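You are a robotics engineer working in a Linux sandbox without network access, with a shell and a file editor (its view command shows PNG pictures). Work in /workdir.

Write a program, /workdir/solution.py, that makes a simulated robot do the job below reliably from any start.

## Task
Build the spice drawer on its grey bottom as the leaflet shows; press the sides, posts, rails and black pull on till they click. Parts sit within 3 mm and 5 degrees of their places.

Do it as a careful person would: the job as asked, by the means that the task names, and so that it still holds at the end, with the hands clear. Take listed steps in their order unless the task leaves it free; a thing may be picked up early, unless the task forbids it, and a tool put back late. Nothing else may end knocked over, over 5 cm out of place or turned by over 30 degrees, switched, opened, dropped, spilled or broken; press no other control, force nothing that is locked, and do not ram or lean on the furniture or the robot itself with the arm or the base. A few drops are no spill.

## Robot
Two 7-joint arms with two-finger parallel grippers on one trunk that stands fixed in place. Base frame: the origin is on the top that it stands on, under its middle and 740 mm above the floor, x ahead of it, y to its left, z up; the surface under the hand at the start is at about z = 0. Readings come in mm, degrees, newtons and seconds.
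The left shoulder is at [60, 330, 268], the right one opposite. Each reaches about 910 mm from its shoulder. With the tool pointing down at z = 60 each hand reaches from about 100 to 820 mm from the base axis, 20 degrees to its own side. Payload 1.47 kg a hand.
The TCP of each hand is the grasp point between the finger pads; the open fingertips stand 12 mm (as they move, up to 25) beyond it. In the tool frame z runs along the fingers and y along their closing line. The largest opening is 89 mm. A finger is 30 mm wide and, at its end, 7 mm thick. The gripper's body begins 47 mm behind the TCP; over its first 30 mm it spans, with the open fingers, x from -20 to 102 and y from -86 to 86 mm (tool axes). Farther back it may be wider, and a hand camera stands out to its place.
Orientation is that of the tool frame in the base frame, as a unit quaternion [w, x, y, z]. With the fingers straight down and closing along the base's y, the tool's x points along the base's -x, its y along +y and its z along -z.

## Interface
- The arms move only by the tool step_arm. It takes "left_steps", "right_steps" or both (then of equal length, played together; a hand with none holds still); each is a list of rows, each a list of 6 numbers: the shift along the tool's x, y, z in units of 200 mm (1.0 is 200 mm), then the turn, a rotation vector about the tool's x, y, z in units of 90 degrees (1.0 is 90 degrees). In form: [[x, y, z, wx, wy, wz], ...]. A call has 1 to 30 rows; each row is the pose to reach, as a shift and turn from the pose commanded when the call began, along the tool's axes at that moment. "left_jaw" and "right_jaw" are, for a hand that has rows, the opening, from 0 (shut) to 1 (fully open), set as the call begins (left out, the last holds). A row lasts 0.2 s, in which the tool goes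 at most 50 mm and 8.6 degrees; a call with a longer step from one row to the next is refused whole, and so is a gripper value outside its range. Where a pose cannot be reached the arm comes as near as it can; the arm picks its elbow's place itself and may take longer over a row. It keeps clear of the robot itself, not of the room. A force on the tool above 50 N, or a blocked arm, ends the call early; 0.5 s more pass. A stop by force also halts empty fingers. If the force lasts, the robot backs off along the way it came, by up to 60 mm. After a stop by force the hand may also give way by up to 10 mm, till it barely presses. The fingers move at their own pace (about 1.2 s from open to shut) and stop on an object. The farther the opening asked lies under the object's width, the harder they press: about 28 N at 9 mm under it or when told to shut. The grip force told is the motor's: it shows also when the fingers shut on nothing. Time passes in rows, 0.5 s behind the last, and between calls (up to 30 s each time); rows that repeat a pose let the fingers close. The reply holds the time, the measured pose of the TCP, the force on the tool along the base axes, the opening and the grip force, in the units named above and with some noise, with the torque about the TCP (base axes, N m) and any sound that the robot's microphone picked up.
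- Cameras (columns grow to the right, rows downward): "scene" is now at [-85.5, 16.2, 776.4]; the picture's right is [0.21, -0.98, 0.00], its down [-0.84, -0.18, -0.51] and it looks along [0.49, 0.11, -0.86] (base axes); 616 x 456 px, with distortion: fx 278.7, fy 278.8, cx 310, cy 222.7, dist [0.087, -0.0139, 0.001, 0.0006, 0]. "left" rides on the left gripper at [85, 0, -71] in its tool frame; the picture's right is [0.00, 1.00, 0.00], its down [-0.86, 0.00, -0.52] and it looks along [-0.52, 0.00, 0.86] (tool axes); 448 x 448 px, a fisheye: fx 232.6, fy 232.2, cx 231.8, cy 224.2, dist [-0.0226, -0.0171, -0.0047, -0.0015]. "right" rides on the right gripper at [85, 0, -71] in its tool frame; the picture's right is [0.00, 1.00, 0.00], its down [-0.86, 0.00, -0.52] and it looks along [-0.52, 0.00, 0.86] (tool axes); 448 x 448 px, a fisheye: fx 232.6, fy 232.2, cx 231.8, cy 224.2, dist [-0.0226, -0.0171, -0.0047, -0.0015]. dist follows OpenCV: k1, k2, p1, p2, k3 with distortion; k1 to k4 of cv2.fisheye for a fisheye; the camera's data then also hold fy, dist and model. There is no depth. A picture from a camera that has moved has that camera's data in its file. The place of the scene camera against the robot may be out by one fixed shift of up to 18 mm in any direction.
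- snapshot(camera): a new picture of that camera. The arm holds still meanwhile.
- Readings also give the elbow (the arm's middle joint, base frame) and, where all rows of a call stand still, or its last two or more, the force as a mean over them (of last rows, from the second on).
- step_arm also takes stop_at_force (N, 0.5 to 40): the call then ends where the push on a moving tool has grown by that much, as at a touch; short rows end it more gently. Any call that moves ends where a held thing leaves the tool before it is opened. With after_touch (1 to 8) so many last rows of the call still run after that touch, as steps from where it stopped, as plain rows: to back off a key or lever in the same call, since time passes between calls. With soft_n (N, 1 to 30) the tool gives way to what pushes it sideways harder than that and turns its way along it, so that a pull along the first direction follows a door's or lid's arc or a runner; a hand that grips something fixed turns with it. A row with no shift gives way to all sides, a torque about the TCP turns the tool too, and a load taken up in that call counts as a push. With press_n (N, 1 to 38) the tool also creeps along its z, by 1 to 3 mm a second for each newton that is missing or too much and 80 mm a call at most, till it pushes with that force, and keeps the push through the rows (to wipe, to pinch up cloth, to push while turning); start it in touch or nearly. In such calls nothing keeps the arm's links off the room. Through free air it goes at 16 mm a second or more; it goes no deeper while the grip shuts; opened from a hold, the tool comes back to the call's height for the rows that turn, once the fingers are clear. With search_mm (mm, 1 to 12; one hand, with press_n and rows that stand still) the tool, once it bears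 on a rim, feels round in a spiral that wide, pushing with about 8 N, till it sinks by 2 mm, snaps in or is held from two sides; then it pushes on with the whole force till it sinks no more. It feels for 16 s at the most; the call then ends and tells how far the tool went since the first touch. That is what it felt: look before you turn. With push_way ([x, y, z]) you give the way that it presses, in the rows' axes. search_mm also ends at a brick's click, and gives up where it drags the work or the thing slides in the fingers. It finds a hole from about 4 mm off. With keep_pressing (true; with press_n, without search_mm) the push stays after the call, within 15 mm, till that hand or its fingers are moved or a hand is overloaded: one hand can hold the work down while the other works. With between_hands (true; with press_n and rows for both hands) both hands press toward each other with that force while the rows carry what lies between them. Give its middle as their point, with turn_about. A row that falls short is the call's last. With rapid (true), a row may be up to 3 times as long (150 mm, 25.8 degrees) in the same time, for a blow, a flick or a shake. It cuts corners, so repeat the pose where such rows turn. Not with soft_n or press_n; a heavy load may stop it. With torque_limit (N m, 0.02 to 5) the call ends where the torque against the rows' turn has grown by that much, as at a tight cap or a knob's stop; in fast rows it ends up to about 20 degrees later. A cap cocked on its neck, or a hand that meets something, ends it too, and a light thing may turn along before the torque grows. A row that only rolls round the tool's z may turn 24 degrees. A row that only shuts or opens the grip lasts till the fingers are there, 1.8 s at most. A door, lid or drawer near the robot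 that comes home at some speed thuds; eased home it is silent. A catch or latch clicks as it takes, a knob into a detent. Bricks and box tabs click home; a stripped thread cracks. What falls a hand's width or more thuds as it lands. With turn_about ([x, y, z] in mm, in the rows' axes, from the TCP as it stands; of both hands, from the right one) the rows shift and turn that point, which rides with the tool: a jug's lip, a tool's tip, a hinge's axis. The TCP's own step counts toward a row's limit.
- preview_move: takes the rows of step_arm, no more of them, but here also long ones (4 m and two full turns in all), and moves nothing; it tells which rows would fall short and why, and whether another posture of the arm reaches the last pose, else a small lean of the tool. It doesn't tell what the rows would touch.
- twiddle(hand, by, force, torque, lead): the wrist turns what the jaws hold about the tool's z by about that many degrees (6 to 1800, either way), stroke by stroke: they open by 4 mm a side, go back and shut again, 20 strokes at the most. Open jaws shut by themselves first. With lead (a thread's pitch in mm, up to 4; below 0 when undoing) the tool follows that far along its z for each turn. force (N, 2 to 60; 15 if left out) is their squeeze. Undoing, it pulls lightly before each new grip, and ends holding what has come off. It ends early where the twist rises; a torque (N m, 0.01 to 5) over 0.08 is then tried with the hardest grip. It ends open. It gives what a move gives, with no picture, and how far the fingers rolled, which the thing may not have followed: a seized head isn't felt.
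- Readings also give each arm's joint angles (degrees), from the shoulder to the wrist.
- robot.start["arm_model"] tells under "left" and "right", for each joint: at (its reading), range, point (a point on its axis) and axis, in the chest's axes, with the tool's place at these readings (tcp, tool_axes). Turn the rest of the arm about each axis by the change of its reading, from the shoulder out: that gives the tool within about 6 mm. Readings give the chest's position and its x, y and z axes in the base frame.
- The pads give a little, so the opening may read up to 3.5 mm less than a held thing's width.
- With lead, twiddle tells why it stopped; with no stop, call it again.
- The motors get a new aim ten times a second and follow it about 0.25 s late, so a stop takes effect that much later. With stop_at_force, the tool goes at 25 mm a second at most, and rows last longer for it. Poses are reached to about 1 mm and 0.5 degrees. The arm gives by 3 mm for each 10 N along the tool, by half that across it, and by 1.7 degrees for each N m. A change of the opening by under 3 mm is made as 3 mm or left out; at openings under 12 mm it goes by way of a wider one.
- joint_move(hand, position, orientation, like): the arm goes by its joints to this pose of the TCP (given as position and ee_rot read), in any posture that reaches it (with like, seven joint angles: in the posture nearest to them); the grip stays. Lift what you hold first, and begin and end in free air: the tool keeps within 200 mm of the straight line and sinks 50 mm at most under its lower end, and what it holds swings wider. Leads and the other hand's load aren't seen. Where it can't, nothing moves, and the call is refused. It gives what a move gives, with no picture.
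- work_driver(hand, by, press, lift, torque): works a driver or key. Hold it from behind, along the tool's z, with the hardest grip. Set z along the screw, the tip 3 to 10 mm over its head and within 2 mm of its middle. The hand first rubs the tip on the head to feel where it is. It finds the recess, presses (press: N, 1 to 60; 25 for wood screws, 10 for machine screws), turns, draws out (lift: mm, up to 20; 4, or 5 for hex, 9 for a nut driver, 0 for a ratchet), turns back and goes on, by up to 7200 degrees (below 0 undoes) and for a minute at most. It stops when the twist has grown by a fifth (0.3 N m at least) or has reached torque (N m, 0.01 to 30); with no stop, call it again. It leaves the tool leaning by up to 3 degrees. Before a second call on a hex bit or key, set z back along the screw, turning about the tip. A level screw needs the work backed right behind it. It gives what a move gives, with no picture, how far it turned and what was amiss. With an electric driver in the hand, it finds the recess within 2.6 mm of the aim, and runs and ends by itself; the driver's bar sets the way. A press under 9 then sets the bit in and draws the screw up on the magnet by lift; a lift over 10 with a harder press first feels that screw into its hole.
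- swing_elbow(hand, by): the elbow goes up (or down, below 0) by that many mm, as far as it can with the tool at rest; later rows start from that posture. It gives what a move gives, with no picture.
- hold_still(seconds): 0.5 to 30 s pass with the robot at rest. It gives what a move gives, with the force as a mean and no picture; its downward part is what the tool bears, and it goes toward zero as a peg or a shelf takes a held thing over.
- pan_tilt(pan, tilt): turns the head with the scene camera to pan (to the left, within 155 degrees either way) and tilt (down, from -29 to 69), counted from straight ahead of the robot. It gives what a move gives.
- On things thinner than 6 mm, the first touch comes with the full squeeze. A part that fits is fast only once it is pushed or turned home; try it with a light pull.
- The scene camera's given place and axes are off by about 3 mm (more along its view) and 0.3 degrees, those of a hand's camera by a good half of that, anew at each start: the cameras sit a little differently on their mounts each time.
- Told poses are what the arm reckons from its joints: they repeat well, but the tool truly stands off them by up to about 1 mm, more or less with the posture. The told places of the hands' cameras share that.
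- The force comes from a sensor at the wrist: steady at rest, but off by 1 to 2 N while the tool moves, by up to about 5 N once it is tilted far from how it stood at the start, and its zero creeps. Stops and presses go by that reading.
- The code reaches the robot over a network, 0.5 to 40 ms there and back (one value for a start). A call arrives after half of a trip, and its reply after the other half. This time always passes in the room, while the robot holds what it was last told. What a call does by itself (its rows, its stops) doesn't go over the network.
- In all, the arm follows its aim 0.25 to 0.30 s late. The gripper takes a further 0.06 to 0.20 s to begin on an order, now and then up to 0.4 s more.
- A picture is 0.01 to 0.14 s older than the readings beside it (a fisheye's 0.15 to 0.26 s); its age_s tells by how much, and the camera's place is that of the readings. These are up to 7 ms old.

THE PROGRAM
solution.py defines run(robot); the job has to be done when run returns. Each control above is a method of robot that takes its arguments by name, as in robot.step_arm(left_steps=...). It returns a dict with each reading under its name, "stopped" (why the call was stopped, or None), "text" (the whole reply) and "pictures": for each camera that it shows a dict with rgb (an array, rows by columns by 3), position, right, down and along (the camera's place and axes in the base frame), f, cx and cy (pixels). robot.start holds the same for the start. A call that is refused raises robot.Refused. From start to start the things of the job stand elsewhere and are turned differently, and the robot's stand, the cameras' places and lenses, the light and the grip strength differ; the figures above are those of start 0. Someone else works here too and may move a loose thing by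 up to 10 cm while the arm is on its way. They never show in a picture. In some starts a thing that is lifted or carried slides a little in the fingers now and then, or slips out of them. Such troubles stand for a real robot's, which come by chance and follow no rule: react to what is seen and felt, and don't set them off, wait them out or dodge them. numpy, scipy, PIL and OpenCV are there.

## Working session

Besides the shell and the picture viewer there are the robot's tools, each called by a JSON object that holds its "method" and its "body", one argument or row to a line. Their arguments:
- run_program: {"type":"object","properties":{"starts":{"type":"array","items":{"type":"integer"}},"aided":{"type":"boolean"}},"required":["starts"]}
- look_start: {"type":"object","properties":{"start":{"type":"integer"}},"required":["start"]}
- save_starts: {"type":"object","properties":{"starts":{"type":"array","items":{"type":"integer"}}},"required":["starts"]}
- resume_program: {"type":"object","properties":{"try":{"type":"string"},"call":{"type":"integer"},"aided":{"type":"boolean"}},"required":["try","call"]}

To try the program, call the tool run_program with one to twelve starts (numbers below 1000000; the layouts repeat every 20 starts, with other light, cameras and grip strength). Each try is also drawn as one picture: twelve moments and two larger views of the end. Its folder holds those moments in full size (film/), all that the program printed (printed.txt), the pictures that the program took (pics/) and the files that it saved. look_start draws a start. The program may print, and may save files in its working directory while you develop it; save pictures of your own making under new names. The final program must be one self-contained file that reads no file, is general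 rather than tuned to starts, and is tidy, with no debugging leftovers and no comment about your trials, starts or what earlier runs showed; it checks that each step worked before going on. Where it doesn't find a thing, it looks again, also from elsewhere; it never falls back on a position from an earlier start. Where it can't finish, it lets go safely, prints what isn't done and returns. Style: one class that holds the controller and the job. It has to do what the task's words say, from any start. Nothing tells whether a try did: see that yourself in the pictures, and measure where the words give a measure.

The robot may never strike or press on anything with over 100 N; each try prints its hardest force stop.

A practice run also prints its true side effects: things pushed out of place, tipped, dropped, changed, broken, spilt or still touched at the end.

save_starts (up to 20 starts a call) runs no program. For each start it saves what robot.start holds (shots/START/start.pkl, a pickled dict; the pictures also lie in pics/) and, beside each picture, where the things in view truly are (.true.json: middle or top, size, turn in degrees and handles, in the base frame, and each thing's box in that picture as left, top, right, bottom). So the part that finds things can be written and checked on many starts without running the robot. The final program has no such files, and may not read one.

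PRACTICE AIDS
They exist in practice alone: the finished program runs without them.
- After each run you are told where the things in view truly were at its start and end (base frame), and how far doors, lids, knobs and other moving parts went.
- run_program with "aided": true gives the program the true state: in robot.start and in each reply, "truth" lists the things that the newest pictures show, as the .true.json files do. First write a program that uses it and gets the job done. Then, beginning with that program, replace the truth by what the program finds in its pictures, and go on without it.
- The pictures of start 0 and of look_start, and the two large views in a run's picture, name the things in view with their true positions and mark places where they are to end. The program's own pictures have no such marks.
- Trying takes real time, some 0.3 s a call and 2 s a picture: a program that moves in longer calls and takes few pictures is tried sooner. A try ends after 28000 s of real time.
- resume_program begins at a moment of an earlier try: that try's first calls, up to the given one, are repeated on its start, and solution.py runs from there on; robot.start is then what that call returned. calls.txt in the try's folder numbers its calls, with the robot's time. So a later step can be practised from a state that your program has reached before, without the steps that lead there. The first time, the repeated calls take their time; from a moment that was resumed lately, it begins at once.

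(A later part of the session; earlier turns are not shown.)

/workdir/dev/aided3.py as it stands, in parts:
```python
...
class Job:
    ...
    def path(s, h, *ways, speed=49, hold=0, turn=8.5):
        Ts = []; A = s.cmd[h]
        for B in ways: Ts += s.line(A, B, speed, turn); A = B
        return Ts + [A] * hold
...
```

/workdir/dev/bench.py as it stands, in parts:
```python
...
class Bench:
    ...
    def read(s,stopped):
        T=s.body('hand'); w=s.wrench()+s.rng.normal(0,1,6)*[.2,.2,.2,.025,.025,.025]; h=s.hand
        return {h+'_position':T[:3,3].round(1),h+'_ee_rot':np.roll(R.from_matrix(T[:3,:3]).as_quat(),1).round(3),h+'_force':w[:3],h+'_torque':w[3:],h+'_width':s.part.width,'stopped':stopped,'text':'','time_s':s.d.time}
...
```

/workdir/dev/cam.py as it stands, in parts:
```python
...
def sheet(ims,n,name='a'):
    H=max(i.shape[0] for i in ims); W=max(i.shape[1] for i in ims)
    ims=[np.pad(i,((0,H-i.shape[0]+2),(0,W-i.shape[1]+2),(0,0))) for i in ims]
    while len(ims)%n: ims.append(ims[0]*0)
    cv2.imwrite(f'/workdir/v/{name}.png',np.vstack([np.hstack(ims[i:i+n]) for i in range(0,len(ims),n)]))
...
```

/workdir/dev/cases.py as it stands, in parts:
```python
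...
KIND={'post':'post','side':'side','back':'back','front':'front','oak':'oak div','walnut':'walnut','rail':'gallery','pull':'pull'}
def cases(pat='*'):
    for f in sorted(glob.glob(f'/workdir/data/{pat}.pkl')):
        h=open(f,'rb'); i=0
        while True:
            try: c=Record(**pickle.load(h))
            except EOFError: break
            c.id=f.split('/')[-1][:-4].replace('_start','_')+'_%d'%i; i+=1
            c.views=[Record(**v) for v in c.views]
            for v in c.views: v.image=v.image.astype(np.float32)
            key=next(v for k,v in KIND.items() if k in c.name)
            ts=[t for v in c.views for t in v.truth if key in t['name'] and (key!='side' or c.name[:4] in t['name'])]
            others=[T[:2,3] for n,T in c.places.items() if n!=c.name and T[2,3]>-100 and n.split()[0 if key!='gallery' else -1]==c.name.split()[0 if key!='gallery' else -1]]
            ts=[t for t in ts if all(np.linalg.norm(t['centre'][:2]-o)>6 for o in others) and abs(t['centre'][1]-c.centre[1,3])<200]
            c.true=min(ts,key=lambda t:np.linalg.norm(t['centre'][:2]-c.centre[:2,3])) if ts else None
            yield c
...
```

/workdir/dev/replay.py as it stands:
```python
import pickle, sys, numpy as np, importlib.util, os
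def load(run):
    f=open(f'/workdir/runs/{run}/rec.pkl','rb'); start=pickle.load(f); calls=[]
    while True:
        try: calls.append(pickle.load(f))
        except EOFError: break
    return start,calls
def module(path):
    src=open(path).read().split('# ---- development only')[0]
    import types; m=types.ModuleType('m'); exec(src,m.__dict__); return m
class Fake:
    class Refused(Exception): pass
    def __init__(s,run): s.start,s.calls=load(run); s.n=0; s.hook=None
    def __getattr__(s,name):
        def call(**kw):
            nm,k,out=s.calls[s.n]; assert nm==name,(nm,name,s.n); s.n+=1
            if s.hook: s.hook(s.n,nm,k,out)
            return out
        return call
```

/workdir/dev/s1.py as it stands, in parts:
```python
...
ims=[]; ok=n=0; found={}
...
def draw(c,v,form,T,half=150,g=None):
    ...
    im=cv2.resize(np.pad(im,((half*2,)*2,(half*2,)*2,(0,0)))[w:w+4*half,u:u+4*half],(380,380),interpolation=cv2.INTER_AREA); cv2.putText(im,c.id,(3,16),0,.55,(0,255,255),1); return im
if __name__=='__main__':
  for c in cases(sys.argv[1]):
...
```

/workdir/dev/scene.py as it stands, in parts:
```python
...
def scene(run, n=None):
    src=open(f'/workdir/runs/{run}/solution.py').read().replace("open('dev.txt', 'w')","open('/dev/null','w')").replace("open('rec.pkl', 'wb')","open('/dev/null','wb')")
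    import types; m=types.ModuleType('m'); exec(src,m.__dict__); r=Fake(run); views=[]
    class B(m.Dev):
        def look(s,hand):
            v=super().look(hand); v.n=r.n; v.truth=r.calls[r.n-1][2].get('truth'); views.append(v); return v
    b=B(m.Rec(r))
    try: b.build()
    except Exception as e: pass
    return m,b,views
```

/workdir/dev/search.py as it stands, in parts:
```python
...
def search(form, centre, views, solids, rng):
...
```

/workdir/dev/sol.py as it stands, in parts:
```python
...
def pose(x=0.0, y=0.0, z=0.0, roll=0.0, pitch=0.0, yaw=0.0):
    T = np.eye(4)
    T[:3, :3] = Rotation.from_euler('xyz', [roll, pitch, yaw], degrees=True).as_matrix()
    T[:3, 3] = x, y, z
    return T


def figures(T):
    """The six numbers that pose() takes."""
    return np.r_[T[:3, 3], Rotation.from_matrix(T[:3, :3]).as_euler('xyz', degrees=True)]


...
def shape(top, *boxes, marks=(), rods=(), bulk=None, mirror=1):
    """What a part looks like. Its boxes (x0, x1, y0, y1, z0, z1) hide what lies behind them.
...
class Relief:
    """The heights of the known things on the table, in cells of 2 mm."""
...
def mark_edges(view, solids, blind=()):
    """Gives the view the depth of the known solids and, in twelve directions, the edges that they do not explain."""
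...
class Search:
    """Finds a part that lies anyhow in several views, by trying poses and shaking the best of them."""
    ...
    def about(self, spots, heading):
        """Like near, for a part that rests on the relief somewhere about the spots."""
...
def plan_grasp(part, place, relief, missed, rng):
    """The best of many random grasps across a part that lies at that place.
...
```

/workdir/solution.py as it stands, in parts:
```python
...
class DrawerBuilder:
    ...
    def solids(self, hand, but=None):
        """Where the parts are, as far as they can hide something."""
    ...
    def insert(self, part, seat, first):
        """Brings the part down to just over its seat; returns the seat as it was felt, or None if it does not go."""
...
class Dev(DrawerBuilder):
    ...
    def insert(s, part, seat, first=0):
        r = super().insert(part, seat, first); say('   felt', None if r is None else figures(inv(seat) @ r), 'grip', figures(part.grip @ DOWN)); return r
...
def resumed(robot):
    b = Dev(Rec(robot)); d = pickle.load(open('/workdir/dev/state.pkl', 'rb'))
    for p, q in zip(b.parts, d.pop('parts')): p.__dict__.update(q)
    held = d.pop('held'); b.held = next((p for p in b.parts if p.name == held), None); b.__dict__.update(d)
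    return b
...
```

```bash
cd /workdir; cat > dev/rl.sh <<'E'
#!/bin/bash
# recovery log: dev/rl.sh 033_start13[01]
for d in /workdir/runs/$1*; do echo "== $(basename $d)"; grep -E "^ +R |^[a-z].*#|SHORT|NOT HOLD|CHECK" $d/dev.txt | grep -v "R orbit\|R retrieve " | sed -E 's/ +/ /g; s/\[ /[/g; s/ \]/]/g; s/-0\. /0 /g; s/\. / /g; s/\.\]/]/g; s/^ R//; s/; the commanded.*//' | cut -c1-150; done
E
chmod +x dev/rl.sh; dev/rl.sh 033
```

```text
== 033_start130
left side 37.0 #20
right side 66.4 #51
back 95.8 #81
 DROPPED right rail #123 [-3 1 -93 2 -4 7]
 found [-70 -454 -10 75 0 -12] share 0.69 err [-0.8 -0.4 -0.9] tilt 0
 found [-69 -452 -9 -83 0 -12] share 0.59 err [0.4 1.6 0.2] tilt 0
 found [-69 -452 -9 -84 0 -12] share 0.59 err [0.5 1.6 0.2] tilt 0
 grasp #144 cost 4.8 w 13 open 23 depth 11 lean 0 tilt 6
 snatch True 12.0 short 2.0
 hang True #157 12.8
 in hand [-3 -0.6 1.1 92.9 0 -0.2] share 0.52
 take_over True #174 12.0 
 retrieved False 198 s
 located True
 DROPPED pull #275 [-32 -226 -98 0 0 51]
 found [-46 -233 24 -117 0 -0] share 0.52 None
 found [-47 -234 23 -118 0 0] share 0.51 None
 found [-45 -233 23 -118 0 -0] share 0.51 None
 grasp #296 cost 4.5 w 14 open 33 depth 15 lean 0 tilt 28
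 snatch False 32.8 short -0.5
 found [-47 -380 1 138 -3 177] share 0.42 None
 found [-75 -403 -3 -140 -1 0] share 0.34 None
 found [-79 -412 5 116 -1 -0] share 0.37 None
 found [-78 -412 5 116 -1 -0] share 0.39 None
 found [-75 -412 5 120 -2 -0] share 0.35 None
 found [-88 -412 4 120 -1 -0] share 0.38 None
 found [-75 -412 5 120 -1 -0] share 0.36 None
 found [9 -207 31 154 1 3] share 0.47 None
 found [96 -536 -22 92 0 -0] share 0.42 None
 found [-30 -235 15 -83 0 180] share 0.38 None
 found [-101 -380 1 144 1 -179] share 0.38 None
 found [-75 -391 13 68 0 -1] share 0.44 None
 found [-79 -412 3 123 -1 -0] share 0.35 None
 found [-76 -412 5 114 0 -0] share 0.40 None
 found [-75 -391 13 68 -1 0] share 0.38 None
 found [-73 -412 6 111 0 0] share 0.39 None
 found [-74 -412 6 112 0 0] share 0.37 None
 found [28 -533 -19 74 0 -0] share 0.49 None
 found [38 -534 -20 74 0 -0] share 0.44 None
 found [40 -534 -19 75 0 -1] share 0.40 None
 error the pull is not to be found
== 033_start131
left side 36.8 #20
right side 66.7 #50
back 97.6 #80
 DROPPED right rail #127 [-6 4 -65 -9 1 -3]
 found [-71 -509 -24 -91 0 0] share 0.63 err [1.2 0.3 0.5] tilt 90
 found [-71 -509 -25 -91 0 0] share 0.58 err [0.6 0.2 0.1] tilt 90
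 found [-71 -509 -25 -91 0 0] share 0.58 err [1.1 0.1 -0] tilt 90
 grasp #148 cost 3.2 w 13 open 30 depth 11 lean 0 tilt 1
 snatch True 13.0 short 8.8
 hang True #161 11.9
 in hand [0.9 0.4 0.3 -0.9 0 -0.1] share 0.65
 take_over True #178 11.9 
 retrieved False 139 s
 located True
 found [-55 -269 18 82 0 180] share 0.46 None
 found [-88 -403 1 -1 0 -0] share 0.52 None
 found [-88 -403 1 -1 0 0] share 0.51 None
 found [-88 -403 1 0 0 0] share 0.49 None
 retrieved False 59 s
 located True
post 1 388.0 #240
 DROPPED post 1 #249 [-5 -3 -92 3 -1 -7]
 NOT HOLDING in bring_in 88.9
 NOT HOLDING in fit_part 88.9
 found [10 -376 -11 107 4 126] share 0.60 err [0.4 0.9 0.1] tilt 90
 found [10 -376 -10 -137 -2 -55] share 0.61 err [0.1 1 0.6] tilt 90
 found [10 -376 -10 134 1 125] share 0.60 err [0.1 0.9 0.7] tilt 90
 grasp #270 cost 13.0 w 10 open 29 depth 11 lean 2 tilt 1
 snatch False 28.8 short 2.9
 found [11 -377 -9 -148 3 123] share 0.58 err [0.6 0.7 1.7] tilt 90
 found [11 -377 -11 -89 -2 -56] share 0.59 err [0.2 0.8 0.5] tilt 90
 found [11 -377 -11 -91 -1 -55] share 0.59 err [0.3 0.9 0.4] tilt 90
 grasp #298 cost 21.0 w 10 open 29 depth 7 lean 0 tilt 12
 snatch False 28.8 short 2.3
 found [60 -346 -7 -62 -16 -68] share 0.49 err [0.1 0.8 4.2] tilt 90
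 found [60 -347 -10 23 3 111] share 0.51 err [0.5 0 1.2] tilt 90
 found [61 -347 -10 21 3 111] share 0.54 err [0.9 -0.6 0.6] tilt 90
 grasp #326 cost 33.8 w 10 open 27 depth 3 lean 3 tilt 23
 snatch False 26.6 short 0.5
 found [56 -348 -11 -77 -8 100] share 0.43 err [-8.2 -2.9 -0.4] tilt 90
 found [56 -342 -14 6 0 -78] share 0.39 err [-7.7 2.3 -2.9] tilt 90
 found [56 -342 -14 -8 1 102] share 0.40 err [-7.7 2.4 -2.8] tilt 90
 found [56 -344 -14 -7 0 102] share 0.37 err [-8.1 1.2 -3] tilt 90
 found [56 -346 -15 88 0 101] share 0.36 err [-7.7 -0.9 -3.6] tilt 90
 found [56 -345 -15 91 0 101] share 0.38 err [-7.7 -0.5 -3.5] tilt 90
 found [56 -344 -15 91 0 101] share 0.37 err [-7.8 0.6 -3.6] tilt 90
 found [56 -345 -14 86 0 100] share 0.37 err [-8.1 -0.4 -3] tilt 90
 found [55 -344 -15 90 0 100] share 0.39 err [-8.6 0.5 -4.2] tilt 90
 found [56 -345 -15 90 0 101] share 0.41 err [-7.6 -0.3 -4] tilt 90
 found [56 -345 -15 0 0 100] share 0.40 err [-7.6 -0.7 -3.6] tilt 90
 found [56 -346 -14 0 0 -80] share 0.38 err [-7.7 -0.9 -3.3] tilt 90
 found [56 -345 -14 -2 0 -79] share 0.39 err [-7.6 -0.7 -3.5] tilt 90
 found [56 -345 -14 -89 3 -81] share 0.39 err [-7.4 -0.5 -3] tilt 90
 found [56 -354 -13 -75 2 -82] share 0.39 err [-7.8 -8.9 -2.3] tilt 90
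 found [56 -346 -15 -89 -1 100] share 0.36 err [-7.4 -1.5 -3.6] tilt 90
 found [56 -342 -15 90 0 -78] share 0.38 err [-8 2.4 -4] tilt 90
 found [56 -342 -15 -90 -1 -78] share 0.44 err [-8.1 2.8 -4] tilt 90
 error the post 1 is not to be found
== 033_start132
left side 38.0 #20
 DROPPED left side #30 [-5 -8 -74 2 2 0]
 NOT HOLDING in bring_in 88.8
 NOT HOLDING in fit_part 88.8
 found [-21 198 20 20 0 -0] share 0.59 err [-0.2 -1.2 3.9] tilt 21
 found [-21 198 20 20 0 -0] share 0.60 err [-0.4 -1.4 4.1] tilt 21
 found [-21 198 20 20 0 -0] share 0.60 err [-0.4 -1.4 4.1] tilt 21
 grasp #51 cost 2.4 w 14 open 33 depth 21 lean 0 tilt 20
 snatch True 13.9 short 0.4
 hang True #63 13.9
 in hand [-0.6 -0.1 0.7 0.3 -0.1 0] share 0.62
 take_over True #80 13.9 
 retrieved False 149 s
right side 226.6 #131
 DROPPED right side #141 [13 -47 -95 0 0 0]
 NOT HOLDING in bring_in 88.8
 NOT HOLDING in fit_part 88.8
 found [-5 -175 1 67 0 0] share 0.65 err [-0.4 -4.1 1.2] tilt 67
 found [-4 -175 1 67 0 0] share 0.64 err [0.1 -4.1 1.4] tilt 67
 found [-4 -175 1 67 0 0] share 0.65 err [0.1 -4.1 1.4] tilt 67
 grasp #162 cost 13.4 w 56 open 66 depth 6 lean 0 tilt 3
 snatch True 57.1 short 1.6
 hang True #174 13.9
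 in hand [3.9 -1.4 0.8 -4.2 0 0] share 0.59
 take_over True #191 13.9 
 retrieved False 149 s
back 416.9 #241
 DROPPED back #252 [29 -74 -107 0 0 19]
 NOT HOLDING in bring_in 88.4
 NOT HOLDING in fit_part 88.4
 found [3 -301 36 93 0 -11] share 0.62 err [0 0.1 0.6] tilt 90
 found [3 -301 35 91 0 -11] share 0.63 err [0.1 0.2 0.4] tilt 90
 found [3 -301 35 92 0 -11] share 0.63 err [0 0.1 0.3] tilt 90
 grasp #273 cost 2.4 w 56 open 76 depth 12 lean 4 tilt 4
 snatch True 56.4 short -0.6
 hang True #285 11.9
 in hand [0.9 -0.6 -0.1 -2.5 0.1 -0.5] share 0.57
 take_over True #302 11.9 
 retrieved False 148 s
front 616.0 #358
 DROPPED front #367 [16 6 -89 1 -4 5]
 NOT HOLDING in bring_in 88.8
 NOT HOLDING in fit_part 88.8
 found [-31 375 26 74 4 -4] share 0.47 err [2.4 0.8 0.1] tilt 74
 found [-34 376 26 74 -5 -1] share 0.42 err [-0.7 1.1 -0.2] tilt 74
 found [-34 376 26 74 -5 -2] share 0.43 err [-0.4 1.1 -0.4] tilt 74
 found [-33 376 26 74 3 -4] share 0.42 err [0.4 0.9 -0.4] tilt 74
 found [-34 377 29 68 -4 -2] share 0.41 err [-0.8 2.8 3.2] tilt 74
 found [-34 377 28 68 -3 -2] share 0.43 err [0.1 2.4 2.2] tilt 74
 found [-34 377 28 69 -4 -2] share 0.42 err [-0.1 2.7 2.2] tilt 74
 found [-34 378 28 69 -4 -2] share 0.42 err [-0.8 3.1 2.5] tilt 74
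 found [-34 378 27 109 4 177] share 0.42 err [-0.1 3.3 0.9] tilt 74
 found [-34 378 27 71 -4 -3] share 0.40 err [-0.9 3.3 1.4] tilt 74
 found [-30 378 30 70 4 -3] share 0.41 err [3.4 3 3.6] tilt 74
 found [-31 378 30 69 3 -3] share 0.41 err [3 2.8 3.6] tilt 74
 found [-34 377 29 69 -4 -2] share 0.40 err [-0.9 2.7 3.4] tilt 74
 found [-34 376 25 76 -5 -2] share 0.41 err [-0.1 1.2 -1.5] tilt 74
 found [-33 376 25 75 -5 -2] share 0.43 err [0.5 1 -0.7] tilt 74
== 033_start133
left side 35.5 #20
right side 69.2 #52
back 98.3 #82
 DROPPED right rail #128 [-11 -1 -93 -9 0 2]
 found [-64 -503 -25 -90 0 -0] share 0.69 err [0.5 0.3 0.4] tilt 90
 found [-64 -503 -25 -91 0 -0] share 0.63 err [0.3 0.1 0.1] tilt 90
 found [-64 -503 -25 -90 0 -0] share 0.64 err [0.1 0.2 0.2] tilt 90
 grasp #149 cost 6.7 w 13 open 23 depth 10 lean 0 tilt 0
 snatch True 12.9 short 6.5
 hang True #162 12.2
 in hand [-0.3 -0.3 -0.1 -1.8 -0.3 0.4] share 0.60
 take_over True #179 12.2 
 retrieved False 139 s
 located True
 DROPPED pull #211 [-54 -197 -87 10 -4 42]
 found [-50 -239 25 -101 1 -180] share 0.58 err [62.9 -59 25] tilt 35
 found [-28 -241 29 118 -1 -0] share 0.50 err [84.2 -60.6 28.6] tilt 35
 found [-27 -241 29 120 0 -0] share 0.50 err [85 -60.8 28.6] tilt 35
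 grasp #232 cost 5.9 w 14 open 50 depth 14 lean 0 tilt 6
 snatch False 50.9 short 5.7
 found [-8 -244 37 115 0 0] share 0.54 err [104.5 -63.9 37.2] tilt 35
 found [-4 -241 29 119 0 0] share 0.53 err [108.9 -60.8 28.9] tilt 35
 found [-4 -241 29 120 0 0] share 0.53 err [108.9 -60.8 28.9] tilt 35
 grasp #259 cost 6.3 w 14 open 33 depth 14 lean 0 tilt 22
 snatch False 32.7 short 1.1
 found [-15 -267 39 114 -1 180] share 0.55 err [97.8 -86.4 39.1] tilt 35
 found [-23 -280 29 114 0 0] share 0.54 err [89.3 -100.3 29] tilt 35
 found [-21 -281 29 114 0 0] share 0.54 err [90.8 -100.6 29.4] tilt 35
 grasp #285 cost 4.6 w 14 open 33 depth 17 lean 0 tilt 19
 snatch False 32.7 short 0.9
 found [-21 -273 23 -104 0 0] share 0.55 err [91.5 -92.7 23.2] tilt 35
 found [8 -281 29 118 0 -0] share 0.50 err [119.8 -100.8 29] tilt 35
 found [4 -281 29 118 0 -0] share 0.51 err [116.2 -100.7 29] tilt 35
 grasp #311 cost 7.0 w 14 open 31 depth 12 lean 0 tilt 28
 snatch False 30.8 short -0.4
 found [9 -231 31 90 0 180] share 0.58 err [121.5 -51.3 31.1] tilt 35
 found [11 -232 33 90 0 -180] share 0.52 err [123.8 -51.8 32.9] tilt 35
 found [10 -232 34 90 0 -180] share 0.52 err [122.6 -52 33.7] tilt 35
 grasp #337 cost 3.3 w 14 open 35 depth 21 lean 0 tilt 0
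 snatch False 35.0 short -0.3
 error the pull cannot be picked up
== 033_start134
left side 37.5 #20
 DROPPED left side #30 [-6 4 -63 -7 0 -3]
 NOT HOLDING in bring_in 88.7
 NOT HOLDING in fit_part 88.7
 found [-22 144 5 82 0 1] share 0.61 err [-1.4 -4.4 1.3] tilt 81
 found [-21 144 5 82 0 1] share 0.59 err [-1 -4.5 1.1] tilt 81
 found [-21 144 5 82 0 1] share 0.59 err [-1 -4.4 1.2] tilt 81
 grasp #51 cost 2.5 w 56 open 78 depth 12 lean 0 tilt 6
 snatch True 56.3 short -0.5
 hang True #63 14.0
 in hand [-0.2 -0.4 0.1 -2 -0.5 -0.3] share 0.53
 take_over True #80 14.0 
 retrieved False 150 s
right side 227.8 #131
 DROPPED right side #141 [1 5 -66 2 2 -1]
 NOT HOLDING in bring_in 88.7
 NOT HOLDING in fit_part 88.7
 found [-13 -200 3 91 0 0] share 0.69 err [0.2 -4 -0.1] tilt 90
 found [-13 -201 3 93 0 -0] share 0.69 err [-0.2 -4.1 -0] tilt 90
 found [-13 -201 3 92 0 -0] share 0.69 err [-0.3 -4.1 0] tilt 90
 grasp #162 cost 42.6 w 56 open 77 depth 21 lean 0 tilt 2
 snatch True 61.9 short -0.3
 hang True #174 14.0
 in hand [0.1 1.2 -1.2 -3.7 -0.2 0.1] share 0.45
 take_over True #191 14.0 
 retrieved False 154 s
== 033_start135
left side 37.7 #20
right side 67.4 #51
back 97.3 #80
 DROPPED right rail #122 [-5 0 -65 6 0 -3]
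 found [-59 -441 -10 108 -1 -1] share 0.48 err [6.5 -10.2 -0.8] tilt 180
 found [-57 -441 -10 108 -1 -1] share 0.47 err [8 -10.3 -1.3] tilt 180
 found [-58 -441 -11 108 -1 -1] share 0.47 err [7.8 -10.2 -1.6] tilt 180
 grasp #143 cost 15.5 w 13 open 19 depth 6 lean 0 tilt 18
 snatch False 18.7 short 5.6
 found [-57 -440 -11 113 0 -1] share 0.53 err [7.8 -10.3 -1.9] tilt 180
 found [-62 -440 -11 112 0 -1] share 0.47 err [2.1 -10.2 -1.7] tilt 180
 found [-57 -440 -11 112 0 -1] share 0.47 err [7.6 -10.4 -1.8] tilt 180
 grasp #168 cost 22.8 w 13 open 24 depth 4 lean 5 tilt 23
 snatch False 24.2 short 3.3
 found [-57 -440 -10 113 -1 -1] share 0.49 err [7.7 -10.4 -0.9] tilt 180
 found [-65 -440 -11 113 0 -1] share 0.46 err [-0.1 -10 -1.9] tilt 180
 found [-65 -439 -11 -112 0 179] share 0.46 err [-0.4 -9.9 -2] tilt 180
 grasp #193 cost 25.7 w 13 open 18 depth 4 lean 0 tilt 22
 snatch False 17.9 short 4.7
 found [-65 -439 -11 -114 0 179] share 0.52 err [-0.5 -9.7 -2] tilt 180
 found [-62 -440 -11 -107 0 179] share 0.48 err [2.4 -10.4 -1.7] tilt 180
 found [-65 -439 -11 -112 0 179] share 0.47 err [-0.7 -9.8 -2.1] tilt 180
 grasp #218 cost 32.7 w 13 open 19 depth 5 lean 7 tilt 23
 snatch False 18.7 short 6.8
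 found [-65 -439 -10 -114 0 179] share 0.51 err [-0.1 -9.6 -1.4] tilt 180
 found [-63 -439 -11 -112 0 179] share 0.47 err [1.5 -9.8 -1.5] tilt 180
 found [-63 -439 -11 -112 0 179] share 0.47 err [1.5 -9.8 -1.7] tilt 180
 grasp #243 cost 30.7 w 13 open 18 depth 4 lean 0 tilt 22
 snatch False 17.9 short 2.6
 error the right rail cannot be picked up
== 033_start137
left side 37.1 #20
right side 71.9 #52
back 101.1 #81
 DROPPED right rail #125 [-7 2 -41 3 1 -3]
 found [-59 -451 -8 -71 -1 13] share 0.67 err [10.2 4.3 0.6] tilt 0
 found [-68 -456 -9 -3 0 13] share 0.67 err [0.7 -0.5 -0.2] tilt 0
 found [-68 -456 -9 -4 0 13] share 0.68 err [0.7 -0.5 -0.1] tilt 0
 grasp #146 cost 4.9 w 12 open 28 depth 9 lean 10 tilt 10
 snatch True 11.9 short 1.9
 hang True #159 11.9
 in hand [-0.5 0.2 0.4 -4.4 -0.2 -0.2] share 0.62
 take_over True #176 11.9 
 retrieved False 141 s
 located True
 DROPPED pull #210 [-13 2 -57 -9 0 -0]
 found [-87 -410 14 -112 1 1] share 0.48 None
 found [-83 -423 3 90 0 2] share 0.54 None
 found [-83 -423 3 89 -1 2] share 0.54 None
 grasp #231 cost 4.3 w 14 open 31 depth 11 lean 11 tilt 11
 snatch False 30.8 short 0.0
 found [-84 -423 5 83 -5 3] share 0.57 None
 found [-84 -424 3 82 0 2] share 0.57 None
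 found [-84 -424 3 82 0 2] share 0.57 None
 grasp #258 cost 7.0 w 14 open 35 depth 14 lean 13 tilt 15
 snatch True 14.3 short 7.4
 hang True #271 39.2
 in hand [-1.2 0.8 -3.1 5.9 0 -0.6] share 0.56
 take_over True #288 38.1 
 retrieved False 201 s
 located True
post 1 509.9 #313
 DROPPED post 1 #322 [4 1 -124 -8 -3 -6]
 NOT HOLDING in bring_in 88.9
 NOT HOLDING in fit_part 88.9
 found [50 -444 -11 178 -10 -42] share 0.60 err [-0.3 0.5 -0] tilt 90
 found [50 -445 -10 -155 -3 -42] share 0.58 err [-0.5 0.4 0.6] tilt 90
 found [50 -444 -10 -25 3 138] share 0.57 err [-0.4 0.8 1.4] tilt 90
 grasp #343 cost 9.2 w 10 open 24 depth 11 lean 0 tilt 3
 snatch True 10.1 short 2.0
 hang True #356 10.1
 retrieved False 91 s
post 2 644.5 #409
 DROPPED post 2 #420 [4 -2 -58 -5 1 2]
 NOT HOLDING in bring_in 88.5
 NOT HOLDING in fit_part 88.5
 found [80 -385 0 103 27 129] share 0.56 err [1 -1.3 1.5] tilt 90
 found [80 -384 -1 64 -1 127] share 0.56 err [0.8 -0.6 1.2] tilt 90
 found [79 -384 -1 -71 -1 -52] share 0.54 err [0.6 -0.3 1.1] tilt 90
 grasp #441 cost 9.9 w 10 open 28 depth 7 lean 0 tilt 4
 snatch True 9.4 short -0.1
 hang True #453 9.4
 retrieved False 86 s
== 033_start139
left side 36.9 #20
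right side 67.2 #50
back 97.7 #80
 DROPPED right rail #120 [-6 7 -56 -8 3 1]
 found [-76 -467 -9 -103 0 1] share 0.56 err [-0.7 -1 0.4] tilt 0
 found [-74 -467 -8 77 0 1] share 0.53 err [1.3 -1.1 0.8] tilt 0
 found [-74 -467 -8 78 0 1] share 0.54 err [1.6 -0.9 0.7] tilt 0
 grasp #141 cost 4.5 w 13 open 32 depth 10 lean 0 tilt 12
 snatch True 13.0 short 4.2
 hang True #154 13.3
 in hand [-1.6 -0.6 -1 -94.6 -0.3 0.1] share 0.62
 take_over True #171 11.9 
 retrieved False 140 s
 located True
 DROPPED pull #203 [-3 5 -99 -9 -2 7]
 found [-90 -421 3 89 2 -2] share 0.56 None
 found [-90 -421 3 89 2 -2] share 0.56 None
 found [-90 -421 3 89 -1 -1] share 0.56 None
 grasp #224 cost 2.0 w 14 open 36 depth 13 lean 0 tilt 1
 snatch True 14.4 short 0.2
 hang True #236 38.2
 in hand [-0.1 -0.3 -3.8 -7.8 -0.1 -0.5] share 0.57
 take_over True #253 39.2 
 retrieved False 138 s
 located True
post 1 437.1 #278
 DROPPED post 1 #287 [-106 -253 -96 0 0 -0]
 NOT HOLDING in bring_in 88.9
 NOT HOLDING in fit_part 88.9
 found [-50 -157 -10 -130 2 164] share 0.66 err [-0.5 0.3 1.3] tilt 90
 found [-50 -157 -10 -49 -1 -16] share 0.70 err [-0.5 0.2 1.5] tilt 90
 found [-50 -157 -9 50 2 164] share 0.68 err [-0.4 0 1.5] tilt 90
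 grasp #308 cost 39.1 w 10 open 15 depth 8 lean 1 tilt 14
 snatch False 14.8 short 12.1
 found [-50 -158 -11 24 3 -15] share 0.65 err [-0.2 -0.4 0.1] tilt 90
 found [-50 -157 -9 45 1 164] share 0.63 err [0.1 0 1.7] tilt 90
 found [-49 -157 -10 27 -1 165] share 0.58 err [0.2 0.2 1.4] tilt 90
 grasp #333 cost 47.0 w 10 open 14 depth 5 lean 3 tilt 12
 snatch False 14.0 short 12.0
 found [-50 -158 -11 76 -4 165] share 0.63 err [0.1 -0.2 0.3] tilt 90
 found [-50 -157 -11 65 2 164] share 0.65 err [-0.5 0 0.5] tilt 90
 found [-51 -157 -11 63 3 164] share 0.66 err [-1.3 0 -0] tilt 90
 grasp #358 cost 48.3 w 10 open 31 depth 22 lean 0 tilt 18
 snatch False 32.0 short 55.7
 found [-50 -158 -11 -93 -9 -16] share 0.60 err [0.1 -0.3 0.5] tilt 90
 found [-50 -157 -11 -107 -1 -17] share 0.61 err [-0.4 0 0.2] tilt 90
 found [-50 -158 -11 102 1 163] share 0.63 err [0.1 -0.3 0.2] tilt 90
 grasp #383 cost 53.2 w 10 open 32 depth 20 lean 0 tilt 7
 snatch False 32.4 short 53.0
 found [-49 -157 -10 66 0 166] share 0.63 err [0.2 0 1.1] tilt 90
 found [-49 -158 -10 -160 4 -14] share 0.65 err [0.2 -0.6 1.1] tilt 90
 found [-49 -158 -10 -161 5 -14] share 0.65 err [0.2 -0.4 1] tilt 90
 grasp #410 cost 54.5 w 10 open 30 depth 22 lean 0 tilt 28
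 snatch False 29.9 short 39.9
 error the post 1 cannot be picked up
```

```bash
cd /workdir/dev; cat > dump.py <<'E'
"""python dump.py RUN : the hunts of a recorded run -> data/h_RUN.pkl (no searching: reads the calls)"""
import sys, pickle, re, numpy as np, os, types
sys.path.insert(0,'/workdir/dev'); import replay
run=sys.argv[1]; os.chdir('/tmp'); os.makedirs('/tmp/'+run,exist_ok=True); os.chdir('/tmp/'+run)
m=types.ModuleType('m'); exec(open(f'/workdir/runs/{run}/solution.py').read(),m.__dict__)
out=open(f'/workdir/data/h{run}.pkl','wb'); H=m.Dev.hunt; O=m.Dev.orbit; cur=[]
def orbit(s,hand,spot):
    v=O(s,hand,spot); cur.append((spot,[{k:(x.astype(np.float16) if k=='image' else x) for k,x in a.__dict__.items()} for a in v],s.robot.truth,s.robot.n)); return v
def hunt(s,part,heading):
    cur.clear(); solids=s.solids(part.hand,part)
    try: return H(s,part,heading)
    finally: pickle.dump(dict(name=part.name,heading=heading,drawer=s.drawer[part.hand],solids=solids,orbits=cur[:3]),out); out.flush()
m.Dev.hunt=hunt; m.Dev.orbit=orbit
class Null:
    def __init__(s,r): s.r=r; s.start=r.start; s.Refused=r.Refused; s.n=0; s.truth=None
    def __getattr__(s,name):
        def call(**kw):
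            o=getattr(s.r,name)(**kw); s.n+=1; s.truth=o.get('truth') or s.truth; return o
        return call
m.Rec=Null
try: m.run(replay.Fake(run))
except Exception as e: print(run,repr(e))
E
time (for r in 135 133 137 139; do python dump.py 033_start$r; done & for r in 131 132 134 130; do timeout 200 python dump.py 033_start$r; done; wait); ls -la ../data/h*
```

```text
Stopped: the right side does not go in.
Not done: right side, back, front, oak divider 1, oak divider 2, oak divider 3, walnut divider 1, walnut divider 2, walnut divider 3, post 1, post 2, post 3, post 4, left rail, right rail, pull
Still running in the background as job /tmp/bash_jobs.1000/f18bc2461a9b (pid 3217).
```

```bash
cd /workdir; cat > dev/calls.py <<'E'
"""python dev/calls.py RUN A B : the calls A..B in brief"""
import sys; sys.path.insert(0,'/workdir/dev')
from replay import *
s,c=load(sys.argv[1]); np.set_printoptions(precision=1,suppress=True,linewidth=200)
for n in range(int(sys.argv[2]),min(len(c),int(sys.argv[3]))+1):
    name,k,o=c[n-1]
    if name=='snapshot': print(n,'snap'); continue
    for h in ('left','right'):
        if h+'_steps' in k or k.get('hand')==h:
            print(n,name[:5],h[0],len(k.get(h+'_steps',[])),'jaw %.0f'%(89*k[h+'_jaw']) if h+'_jaw' in k else '',np.array(o[h+'_position']),'F',np.array(o[h+'_force']),'w',o[h+'_width'],o[h+'_finger_force'],(o['stopped'] or '')[:60],o.get('heard') or '')
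E
python dev/calls.py 033_start131 271 278; python dev/calls.py 033_start131 299 305;  python dev/calls.py 033_start137 232 238; grep -B2 -A3 "STOP" runs/033_start132/dev.txt | tail -22 | cut -c1-200; grep -A4 "located True" runs/033_start131/dev.txt | head -5; python dev/calls.py 033_start131 205 213
```

```text
271 step_ r 14 jaw 29 [ 390.2 -317.7   84.7] F [-0.2 -0.5  0.3] w 28.8 0.1  
272 step_ r 10  [ 391.1 -317.8   40.2] F [-0.1 -0.7  0.7] w 28.8 0.0 stopped in row 10 (right hand): the force on the tool change 
273 step_ r 2  [ 390.9 -318.    42.3] F [-0.5 -0.4  0.3] w 28.8 0.1  
274 step_ r 1 jaw 0 [ 390.7 -316.7   42. ] F [-1.1  2.9  1. ] w 9.7 28.2  
275 step_ r 9  [ 391.3 -317.8   72.7] F [-0.1 -0.4  0.5] w 0.0 22.1 stopped in row 7 (right hand): the held thing left the tool; 
276 step_ r 1 jaw 29 [ 391.6 -318.1   72.7] F [-0.2 -0.5  0.2] w 28.8 0.0  
277 step_ r 1  [ 390.8 -318.4  117.9] F [-0.3 -0.6  0.6] w 28.8 0.0  
278 step_ r 2  [ 391.2 -318.2  200.3] F [ 0.  -0.6  0.2] w 28.8 0.2  
299 step_ r 14 jaw 29 [ 379.8 -326.    86.6] F [-0.4 -0.5  0.6] w 28.8 0.0  
300 step_ r 10  [ 387.2 -320.5   43.6] F [ 0.  -0.8  1.3] w 28.8 0.1 stopped in row 10 (right hand): the force on the tool change 
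301 step_ r 2  [ 387.1 -320.7   44.6] F [-0.3 -0.7  0.5] w 28.8 0.1  
302 step_ r 1 jaw 0 [ 386.  -318.3   45.5] F [-3.3  5.8  2.1] w 7.9 27.7  
303 step_ r 9  [ 387.  -321.3   64.5] F [-0.4 -0.2  0.6] w 0.0 22.7 stopped in row 5 (right hand): the held thing left the tool; 
304 step_ r 1 jaw 29 [ 386.9 -321.3   64.4] F [-0.4 -0.4  0.4] w 28.8 0.0  
305 step_ r 1  [ 378.7 -325.7  108.6] F [-0.3 -0.8  0.7] w 28.8 0.0  
232 step_ r 8 jaw 31 [ 254.2 -352.9  109.6] F [ 0.1 -0.2  0.1] w 30.8 0.1  
233 step_ r 10  [ 246.1 -353.3   65.3] F [0.2 0.  0.2] w 30.8 0.1  
234 step_ r 1 jaw 0 [ 246.5 -353.2   65. ] F [ 0.3 -0.4  0.4] w 14.3 27.7  
235 step_ r 9  [ 246.6 -353.4  110.1] F [ 0.4 -0.3  0.1] w 0.0 19.0 stopped in row 9 (right hand): the held thing left the tool; 
236 step_ r 1 jaw 31 [ 246.5 -353.5  110. ] F [ 0.1 -0.1  0. ] w 30.8 0.1  
237 step_ r 1  [ 254.2 -352.3  154.5] F [ 0.1 -0.2 -0.1] w 30.8 0.0  
238 step_ r 1  [ 254.7 -352.6  200.6] F [ 0.1 -0.4 -0.2] w 30.8 0.1  
  R retrieved False 149 s
FASTEN 0 197.7 #102
   fastened True 0
--
     #206 press [ 0.2 -0.5 -4.4] [2.2 1.5 1. ]
     #207 press [ 0.2 -0.3 -7. ] [1.2 0.8 0.9]
      STOP stopped in row 3 (right hand): the force on the tool changed by as much as was asked; the commanded pose now lies on the row's line, as far along as the tool got
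  R retrieved False 149 s
FASTEN 1 387.5 #212
   fastened True 1
--
     #319 press [-0.1 -0.3 -7.9] [0.1 0.1 0. ]
     #320 press [ 0.1 -0.3 -9.9] [ 0.2 -0.1  0.2]
      STOP stopped in row 2 (right hand): the force on the tool changed by as much as was asked; the commanded pose now lies on the row's line, as far along as the tool got
  R retrieved False 148 s
FASTEN 2 582.5 #325
   fastened True 2
--
  R   found [-34. 376.  25.  76.  -5.  -2.] share 0.41 err [-0.1  1.2 -1.5] tilt 74
  R   found [-33. 376.  25.  75.  -5.  -2.] share 0.43 err [ 0.5  1.  -0.7] tilt 74
      STOP stopped in row 5 (left hand): the force on the tool passed its limit at 53 N (the readings are from after the stop); the commanded pose is now the measured one
      STOP stopped in row 4 (left hand): the force on the tool passed its limit at 50 N (the readings are from after the stop); the commanded pose is now the measured one
  R located True
   fit locate [-0.59  0.07 -0.06  0.    0.    0.2 ] 0.82 32
      STOP stopped in row 6 (right hand): the force on the tool changed by as much as was asked; the commanded pose now lies on the row's line, as far along as the tool got
  R retrieve pull #207
  R orbit #218 [ -88. -403.  169.]
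205 step_ r 6  [ 284.7 -333.3   46.9] F [-0.6 -0.8  1.5] w 54.4 0.0 stopped in row 6 (right hand): the force on the tool changed 
206 step_ r 1 jaw 54 [ 284.7 -333.3   46.9] F [-0.4 -0.9  1.1] w 54.4 0.1  
207 step_ r 1  [ 285.6 -333.1   84.7] F [-0.5 -0.6  0.2] w 54.4 0.1  
208 step_ r 3  [ 284.7 -333.1  199.9] F [-0.3 -0.3 -0.1] w 54.4 0.2  
209 step_ r 5 jaw 0 [ 299.8 -333.1  200. ] F [-0.3 -0.4  0.2] w 0.0 22.1  
210 step_ r 7  [ 299.8 -333.7  199.6] F [-0.4 -0.3  0.1] w 0.0 22.6  
211 snap
212 step_ r 6  [ 299.6 -333.5  200.1] F [-0.4 -0.4  0.3] w 0.0 22.3  
213 snap
```

```bash
cd /workdir; python dev/calls.py 033_start132 470 480; grep "R orbit" runs/033_start132/dev.txt | tail -16 | tr '\n' ' '; ls -la data/h*
```

```text
470 step_ l 7  [297.4 812.4 200.4] F [ 0.5 -0.6  0. ] w 0.0 22.8  
471 snap
472 step_ l 6  [298.2 812.1 200. ] F [0.6 0.  0.2] w 0.0 22.7  
473 snap
474 step_ l 6  [300.3 809.3 198.8] F [ 0.7 -7.2 -0.2] w 0.0 22.6  
475 snap
476 step_ l 6  [348.8 780.2 195.7] F [-1.3  0.4 -0.2] w 0.0 0.2 stopped in row 5 (left hand): the force on the tool passed i 
477 snap
478 step_ l 6  [391.5 778.9 206.1] F [ 0.6 -0.7  1.1] w 0.0 0.1 stopped in row 4 (left hand): the force on the tool passed i 
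478 step_ r 6  [ 338.9 -420.2  278.3] F [0.7 0.4 0.1] w 26.4 0.0 stopped in row 4 (left hand): the force on the tool passed i 
  R orbit #41 [-23. 198. 169.]   R orbit #51 [-21. 198. 135.]   R orbit #152 [  -6. -144.  169.]   R orbit #162 [  -5. -175.  107.]   R orbit #263 [  10. -277.  169.]   R orbit #273 [   3. -301.  142.]   R orbit #378 [-25. 431. 169.]   R orbit #388 [-31. 375. 179.]   R orbit #398 [ 42. 497. 169.]   R orbit #408 [-33. 376. 179.]   R orbit #418 [  0.   0. 169.]   R orbit #428 [-34. 377. 181.]   R orbit #438 [-135.  432.  169.]   R orbit #448 [-34. 378. 180.]   R orbit #458 [105. 431. 169.]   R orbit #468 [-34. 377. 182.] -rw-r--r-- 1 agent agent 19304379 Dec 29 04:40 data/h033_start130.pkl
-rw-r--r-- 1 agent agent 53085202 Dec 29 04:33 data/h033_start131.pkl
-rw-r--r-- 1 agent agent 28956425 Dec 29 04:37 data/h033_start132.pkl
-rw-r--r-- 1 agent agent 57912960 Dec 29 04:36 data/h033_start133.pkl
-rw-r--r-- 1 agent agent 19304280 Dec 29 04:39 data/h033_start134.pkl
-rw-r--r-- 1 agent agent 48261210 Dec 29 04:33 data/h033_start135.pkl
-rw-r--r-- 1 agent agent 48260993 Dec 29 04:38 data/h033_start137.pkl
-rw-r--r-- 1 agent agent 67565577 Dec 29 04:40 data/h033_start139.pkl
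```

View /workdir/runs/033_start132/film.png

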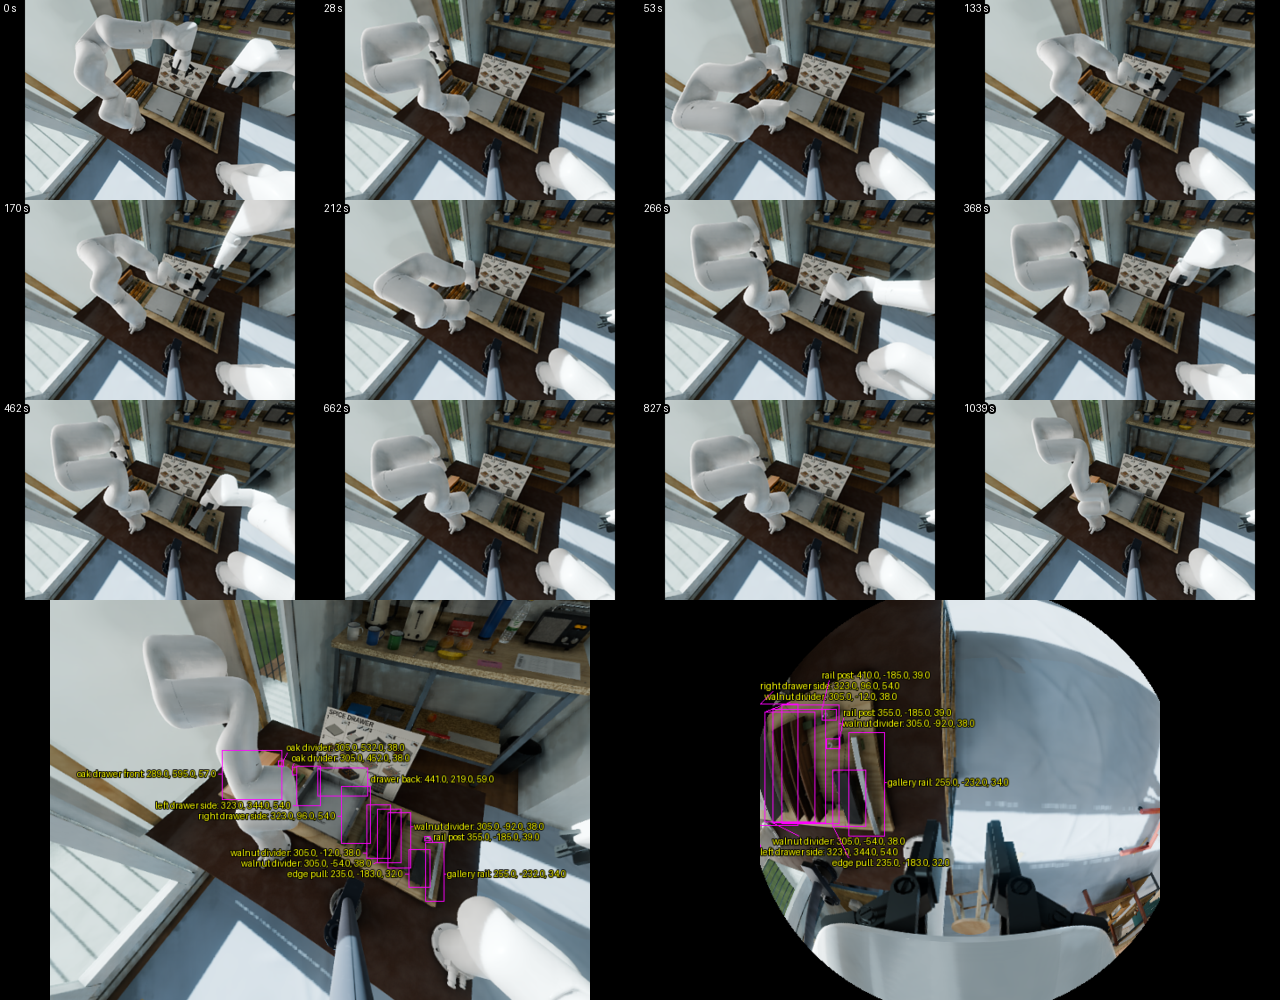

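```bash
cd /workdir/dev; cat > s3.py <<'E'
"""python s3.py 'h033*' [only=..] [all=1]: searches on recorded hunts"""
from s1 import *
def hunts(pat):
    for f in sorted(glob.glob(f'/workdir/data/{pat}.pkl')):
        h=open(f,'rb'); i=0
        while True:
            try: c=Record(**pickle.load(h))
            except EOFError: break
            c.id=f.split('/')[-1][1:-4].replace('_start','_')+'_%d'%i; i+=1
            c.views=[Record(**v) for o in c.orbits[:2] for v in o[1]]; c.spots=[o[0] for o in c.orbits[:2]]
            for v in c.views: v.image=v.image.astype(np.float32)
            key=next(v for k,v in KIND.items() if k in c.name)
            c.ts=[t for o in c.orbits[:2] for t in o[2] or [] if key in t['name'] and all(np.linalg.norm(t['centre']-(T@parts[c.name].shape.core)[:3,3])>7 for T,_ in c.solids)]
            c.solids=[(c.drawer,m.KIT)]+c.solids
            yield c
if __name__=='__main__':
  import re
  for c in hunts(sys.argv[1]):
    if not re.search(getattr(OPT,'only',''),c.name+' '+c.id): continue
    part=parts[c.name]; form=part.shape; t=time.time(); relief=m.Relief(c.solids); rng=np.random.default_rng(int(getattr(OPT,'seed',0)))
    for v in c.views: m.mark_edges(v,c.solids,[(c.drawer,m.LEAFLET)])
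    txt=''
    for k in map(int,getattr(OPT,'k','12')):
        f=m.Search(form,c.views[:4*k],rng,relief).about(c.spots[:k],c.heading); C=f.pose@form.core
        true=min(c.ts,key=lambda t:np.linalg.norm(t['centre']-C[:3,3])) if c.ts else None; err=C[:3,3]-true['centre'] if true else m.figures(m.inv(c.drawer)@C)[:3].round()
        good=np.linalg.norm(err)<(12 if form is m.FRONT or 'side' in c.name else 4); txt+=' | %s %s share %.2f tilt %.0f/%s'%('ok ' if good else 'BAD' if true else '?',err,f.share,np.degrees(np.arccos(f.pose[2,2])),true and true['tilt'])
    ok+=good; n+=1
    try: g=m.plan_grasp(part,f.pose,relief,[],rng); gs='cost %.0f w %.0f op %.0f d %.0f tilt %.0f'%(g.cost,g.width,g.opening,g.depth,np.degrees(np.arccos(-g.pose[2,2])))
    except RuntimeError: g=None; gs='none'
    print(c.id,c.name[:10],txt,'%.0fs'%(time.time()-t),gs,flush=True)
    if not good or getattr(OPT,'all',0): ims+=[draw(c,c.views[j],form,f.pose,60 if form is m.POST else 130,g) for j in (-4,-2)]
  print(ok,'of',n)
  if ims: cam.sheet(ims[:20],4,getattr(OPT,'out','a'))
E
python s3.py 'h033*' 'only=135_0|133_1|131_5|132_3' all=1
```

```text
033_133_1 pull  | BAD [ 63.2 -59.2  24.9] share 0.59 tilt 99/35 | BAD [ 51.4 -47.9  22.8] share 0.50 tilt 121/35 21s cost 5 w 14 op 35 d 15 tilt 29
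033_135_0 right rail  | BAD [  7.7 -10.2  -1.7] share 0.48 tilt 108/180 | ok  [-0.6  1.9  2.2] share 0.51 tilt 75/180 24s cost 46 w 13 op 34 d 21 tilt 18
1 of 2
```

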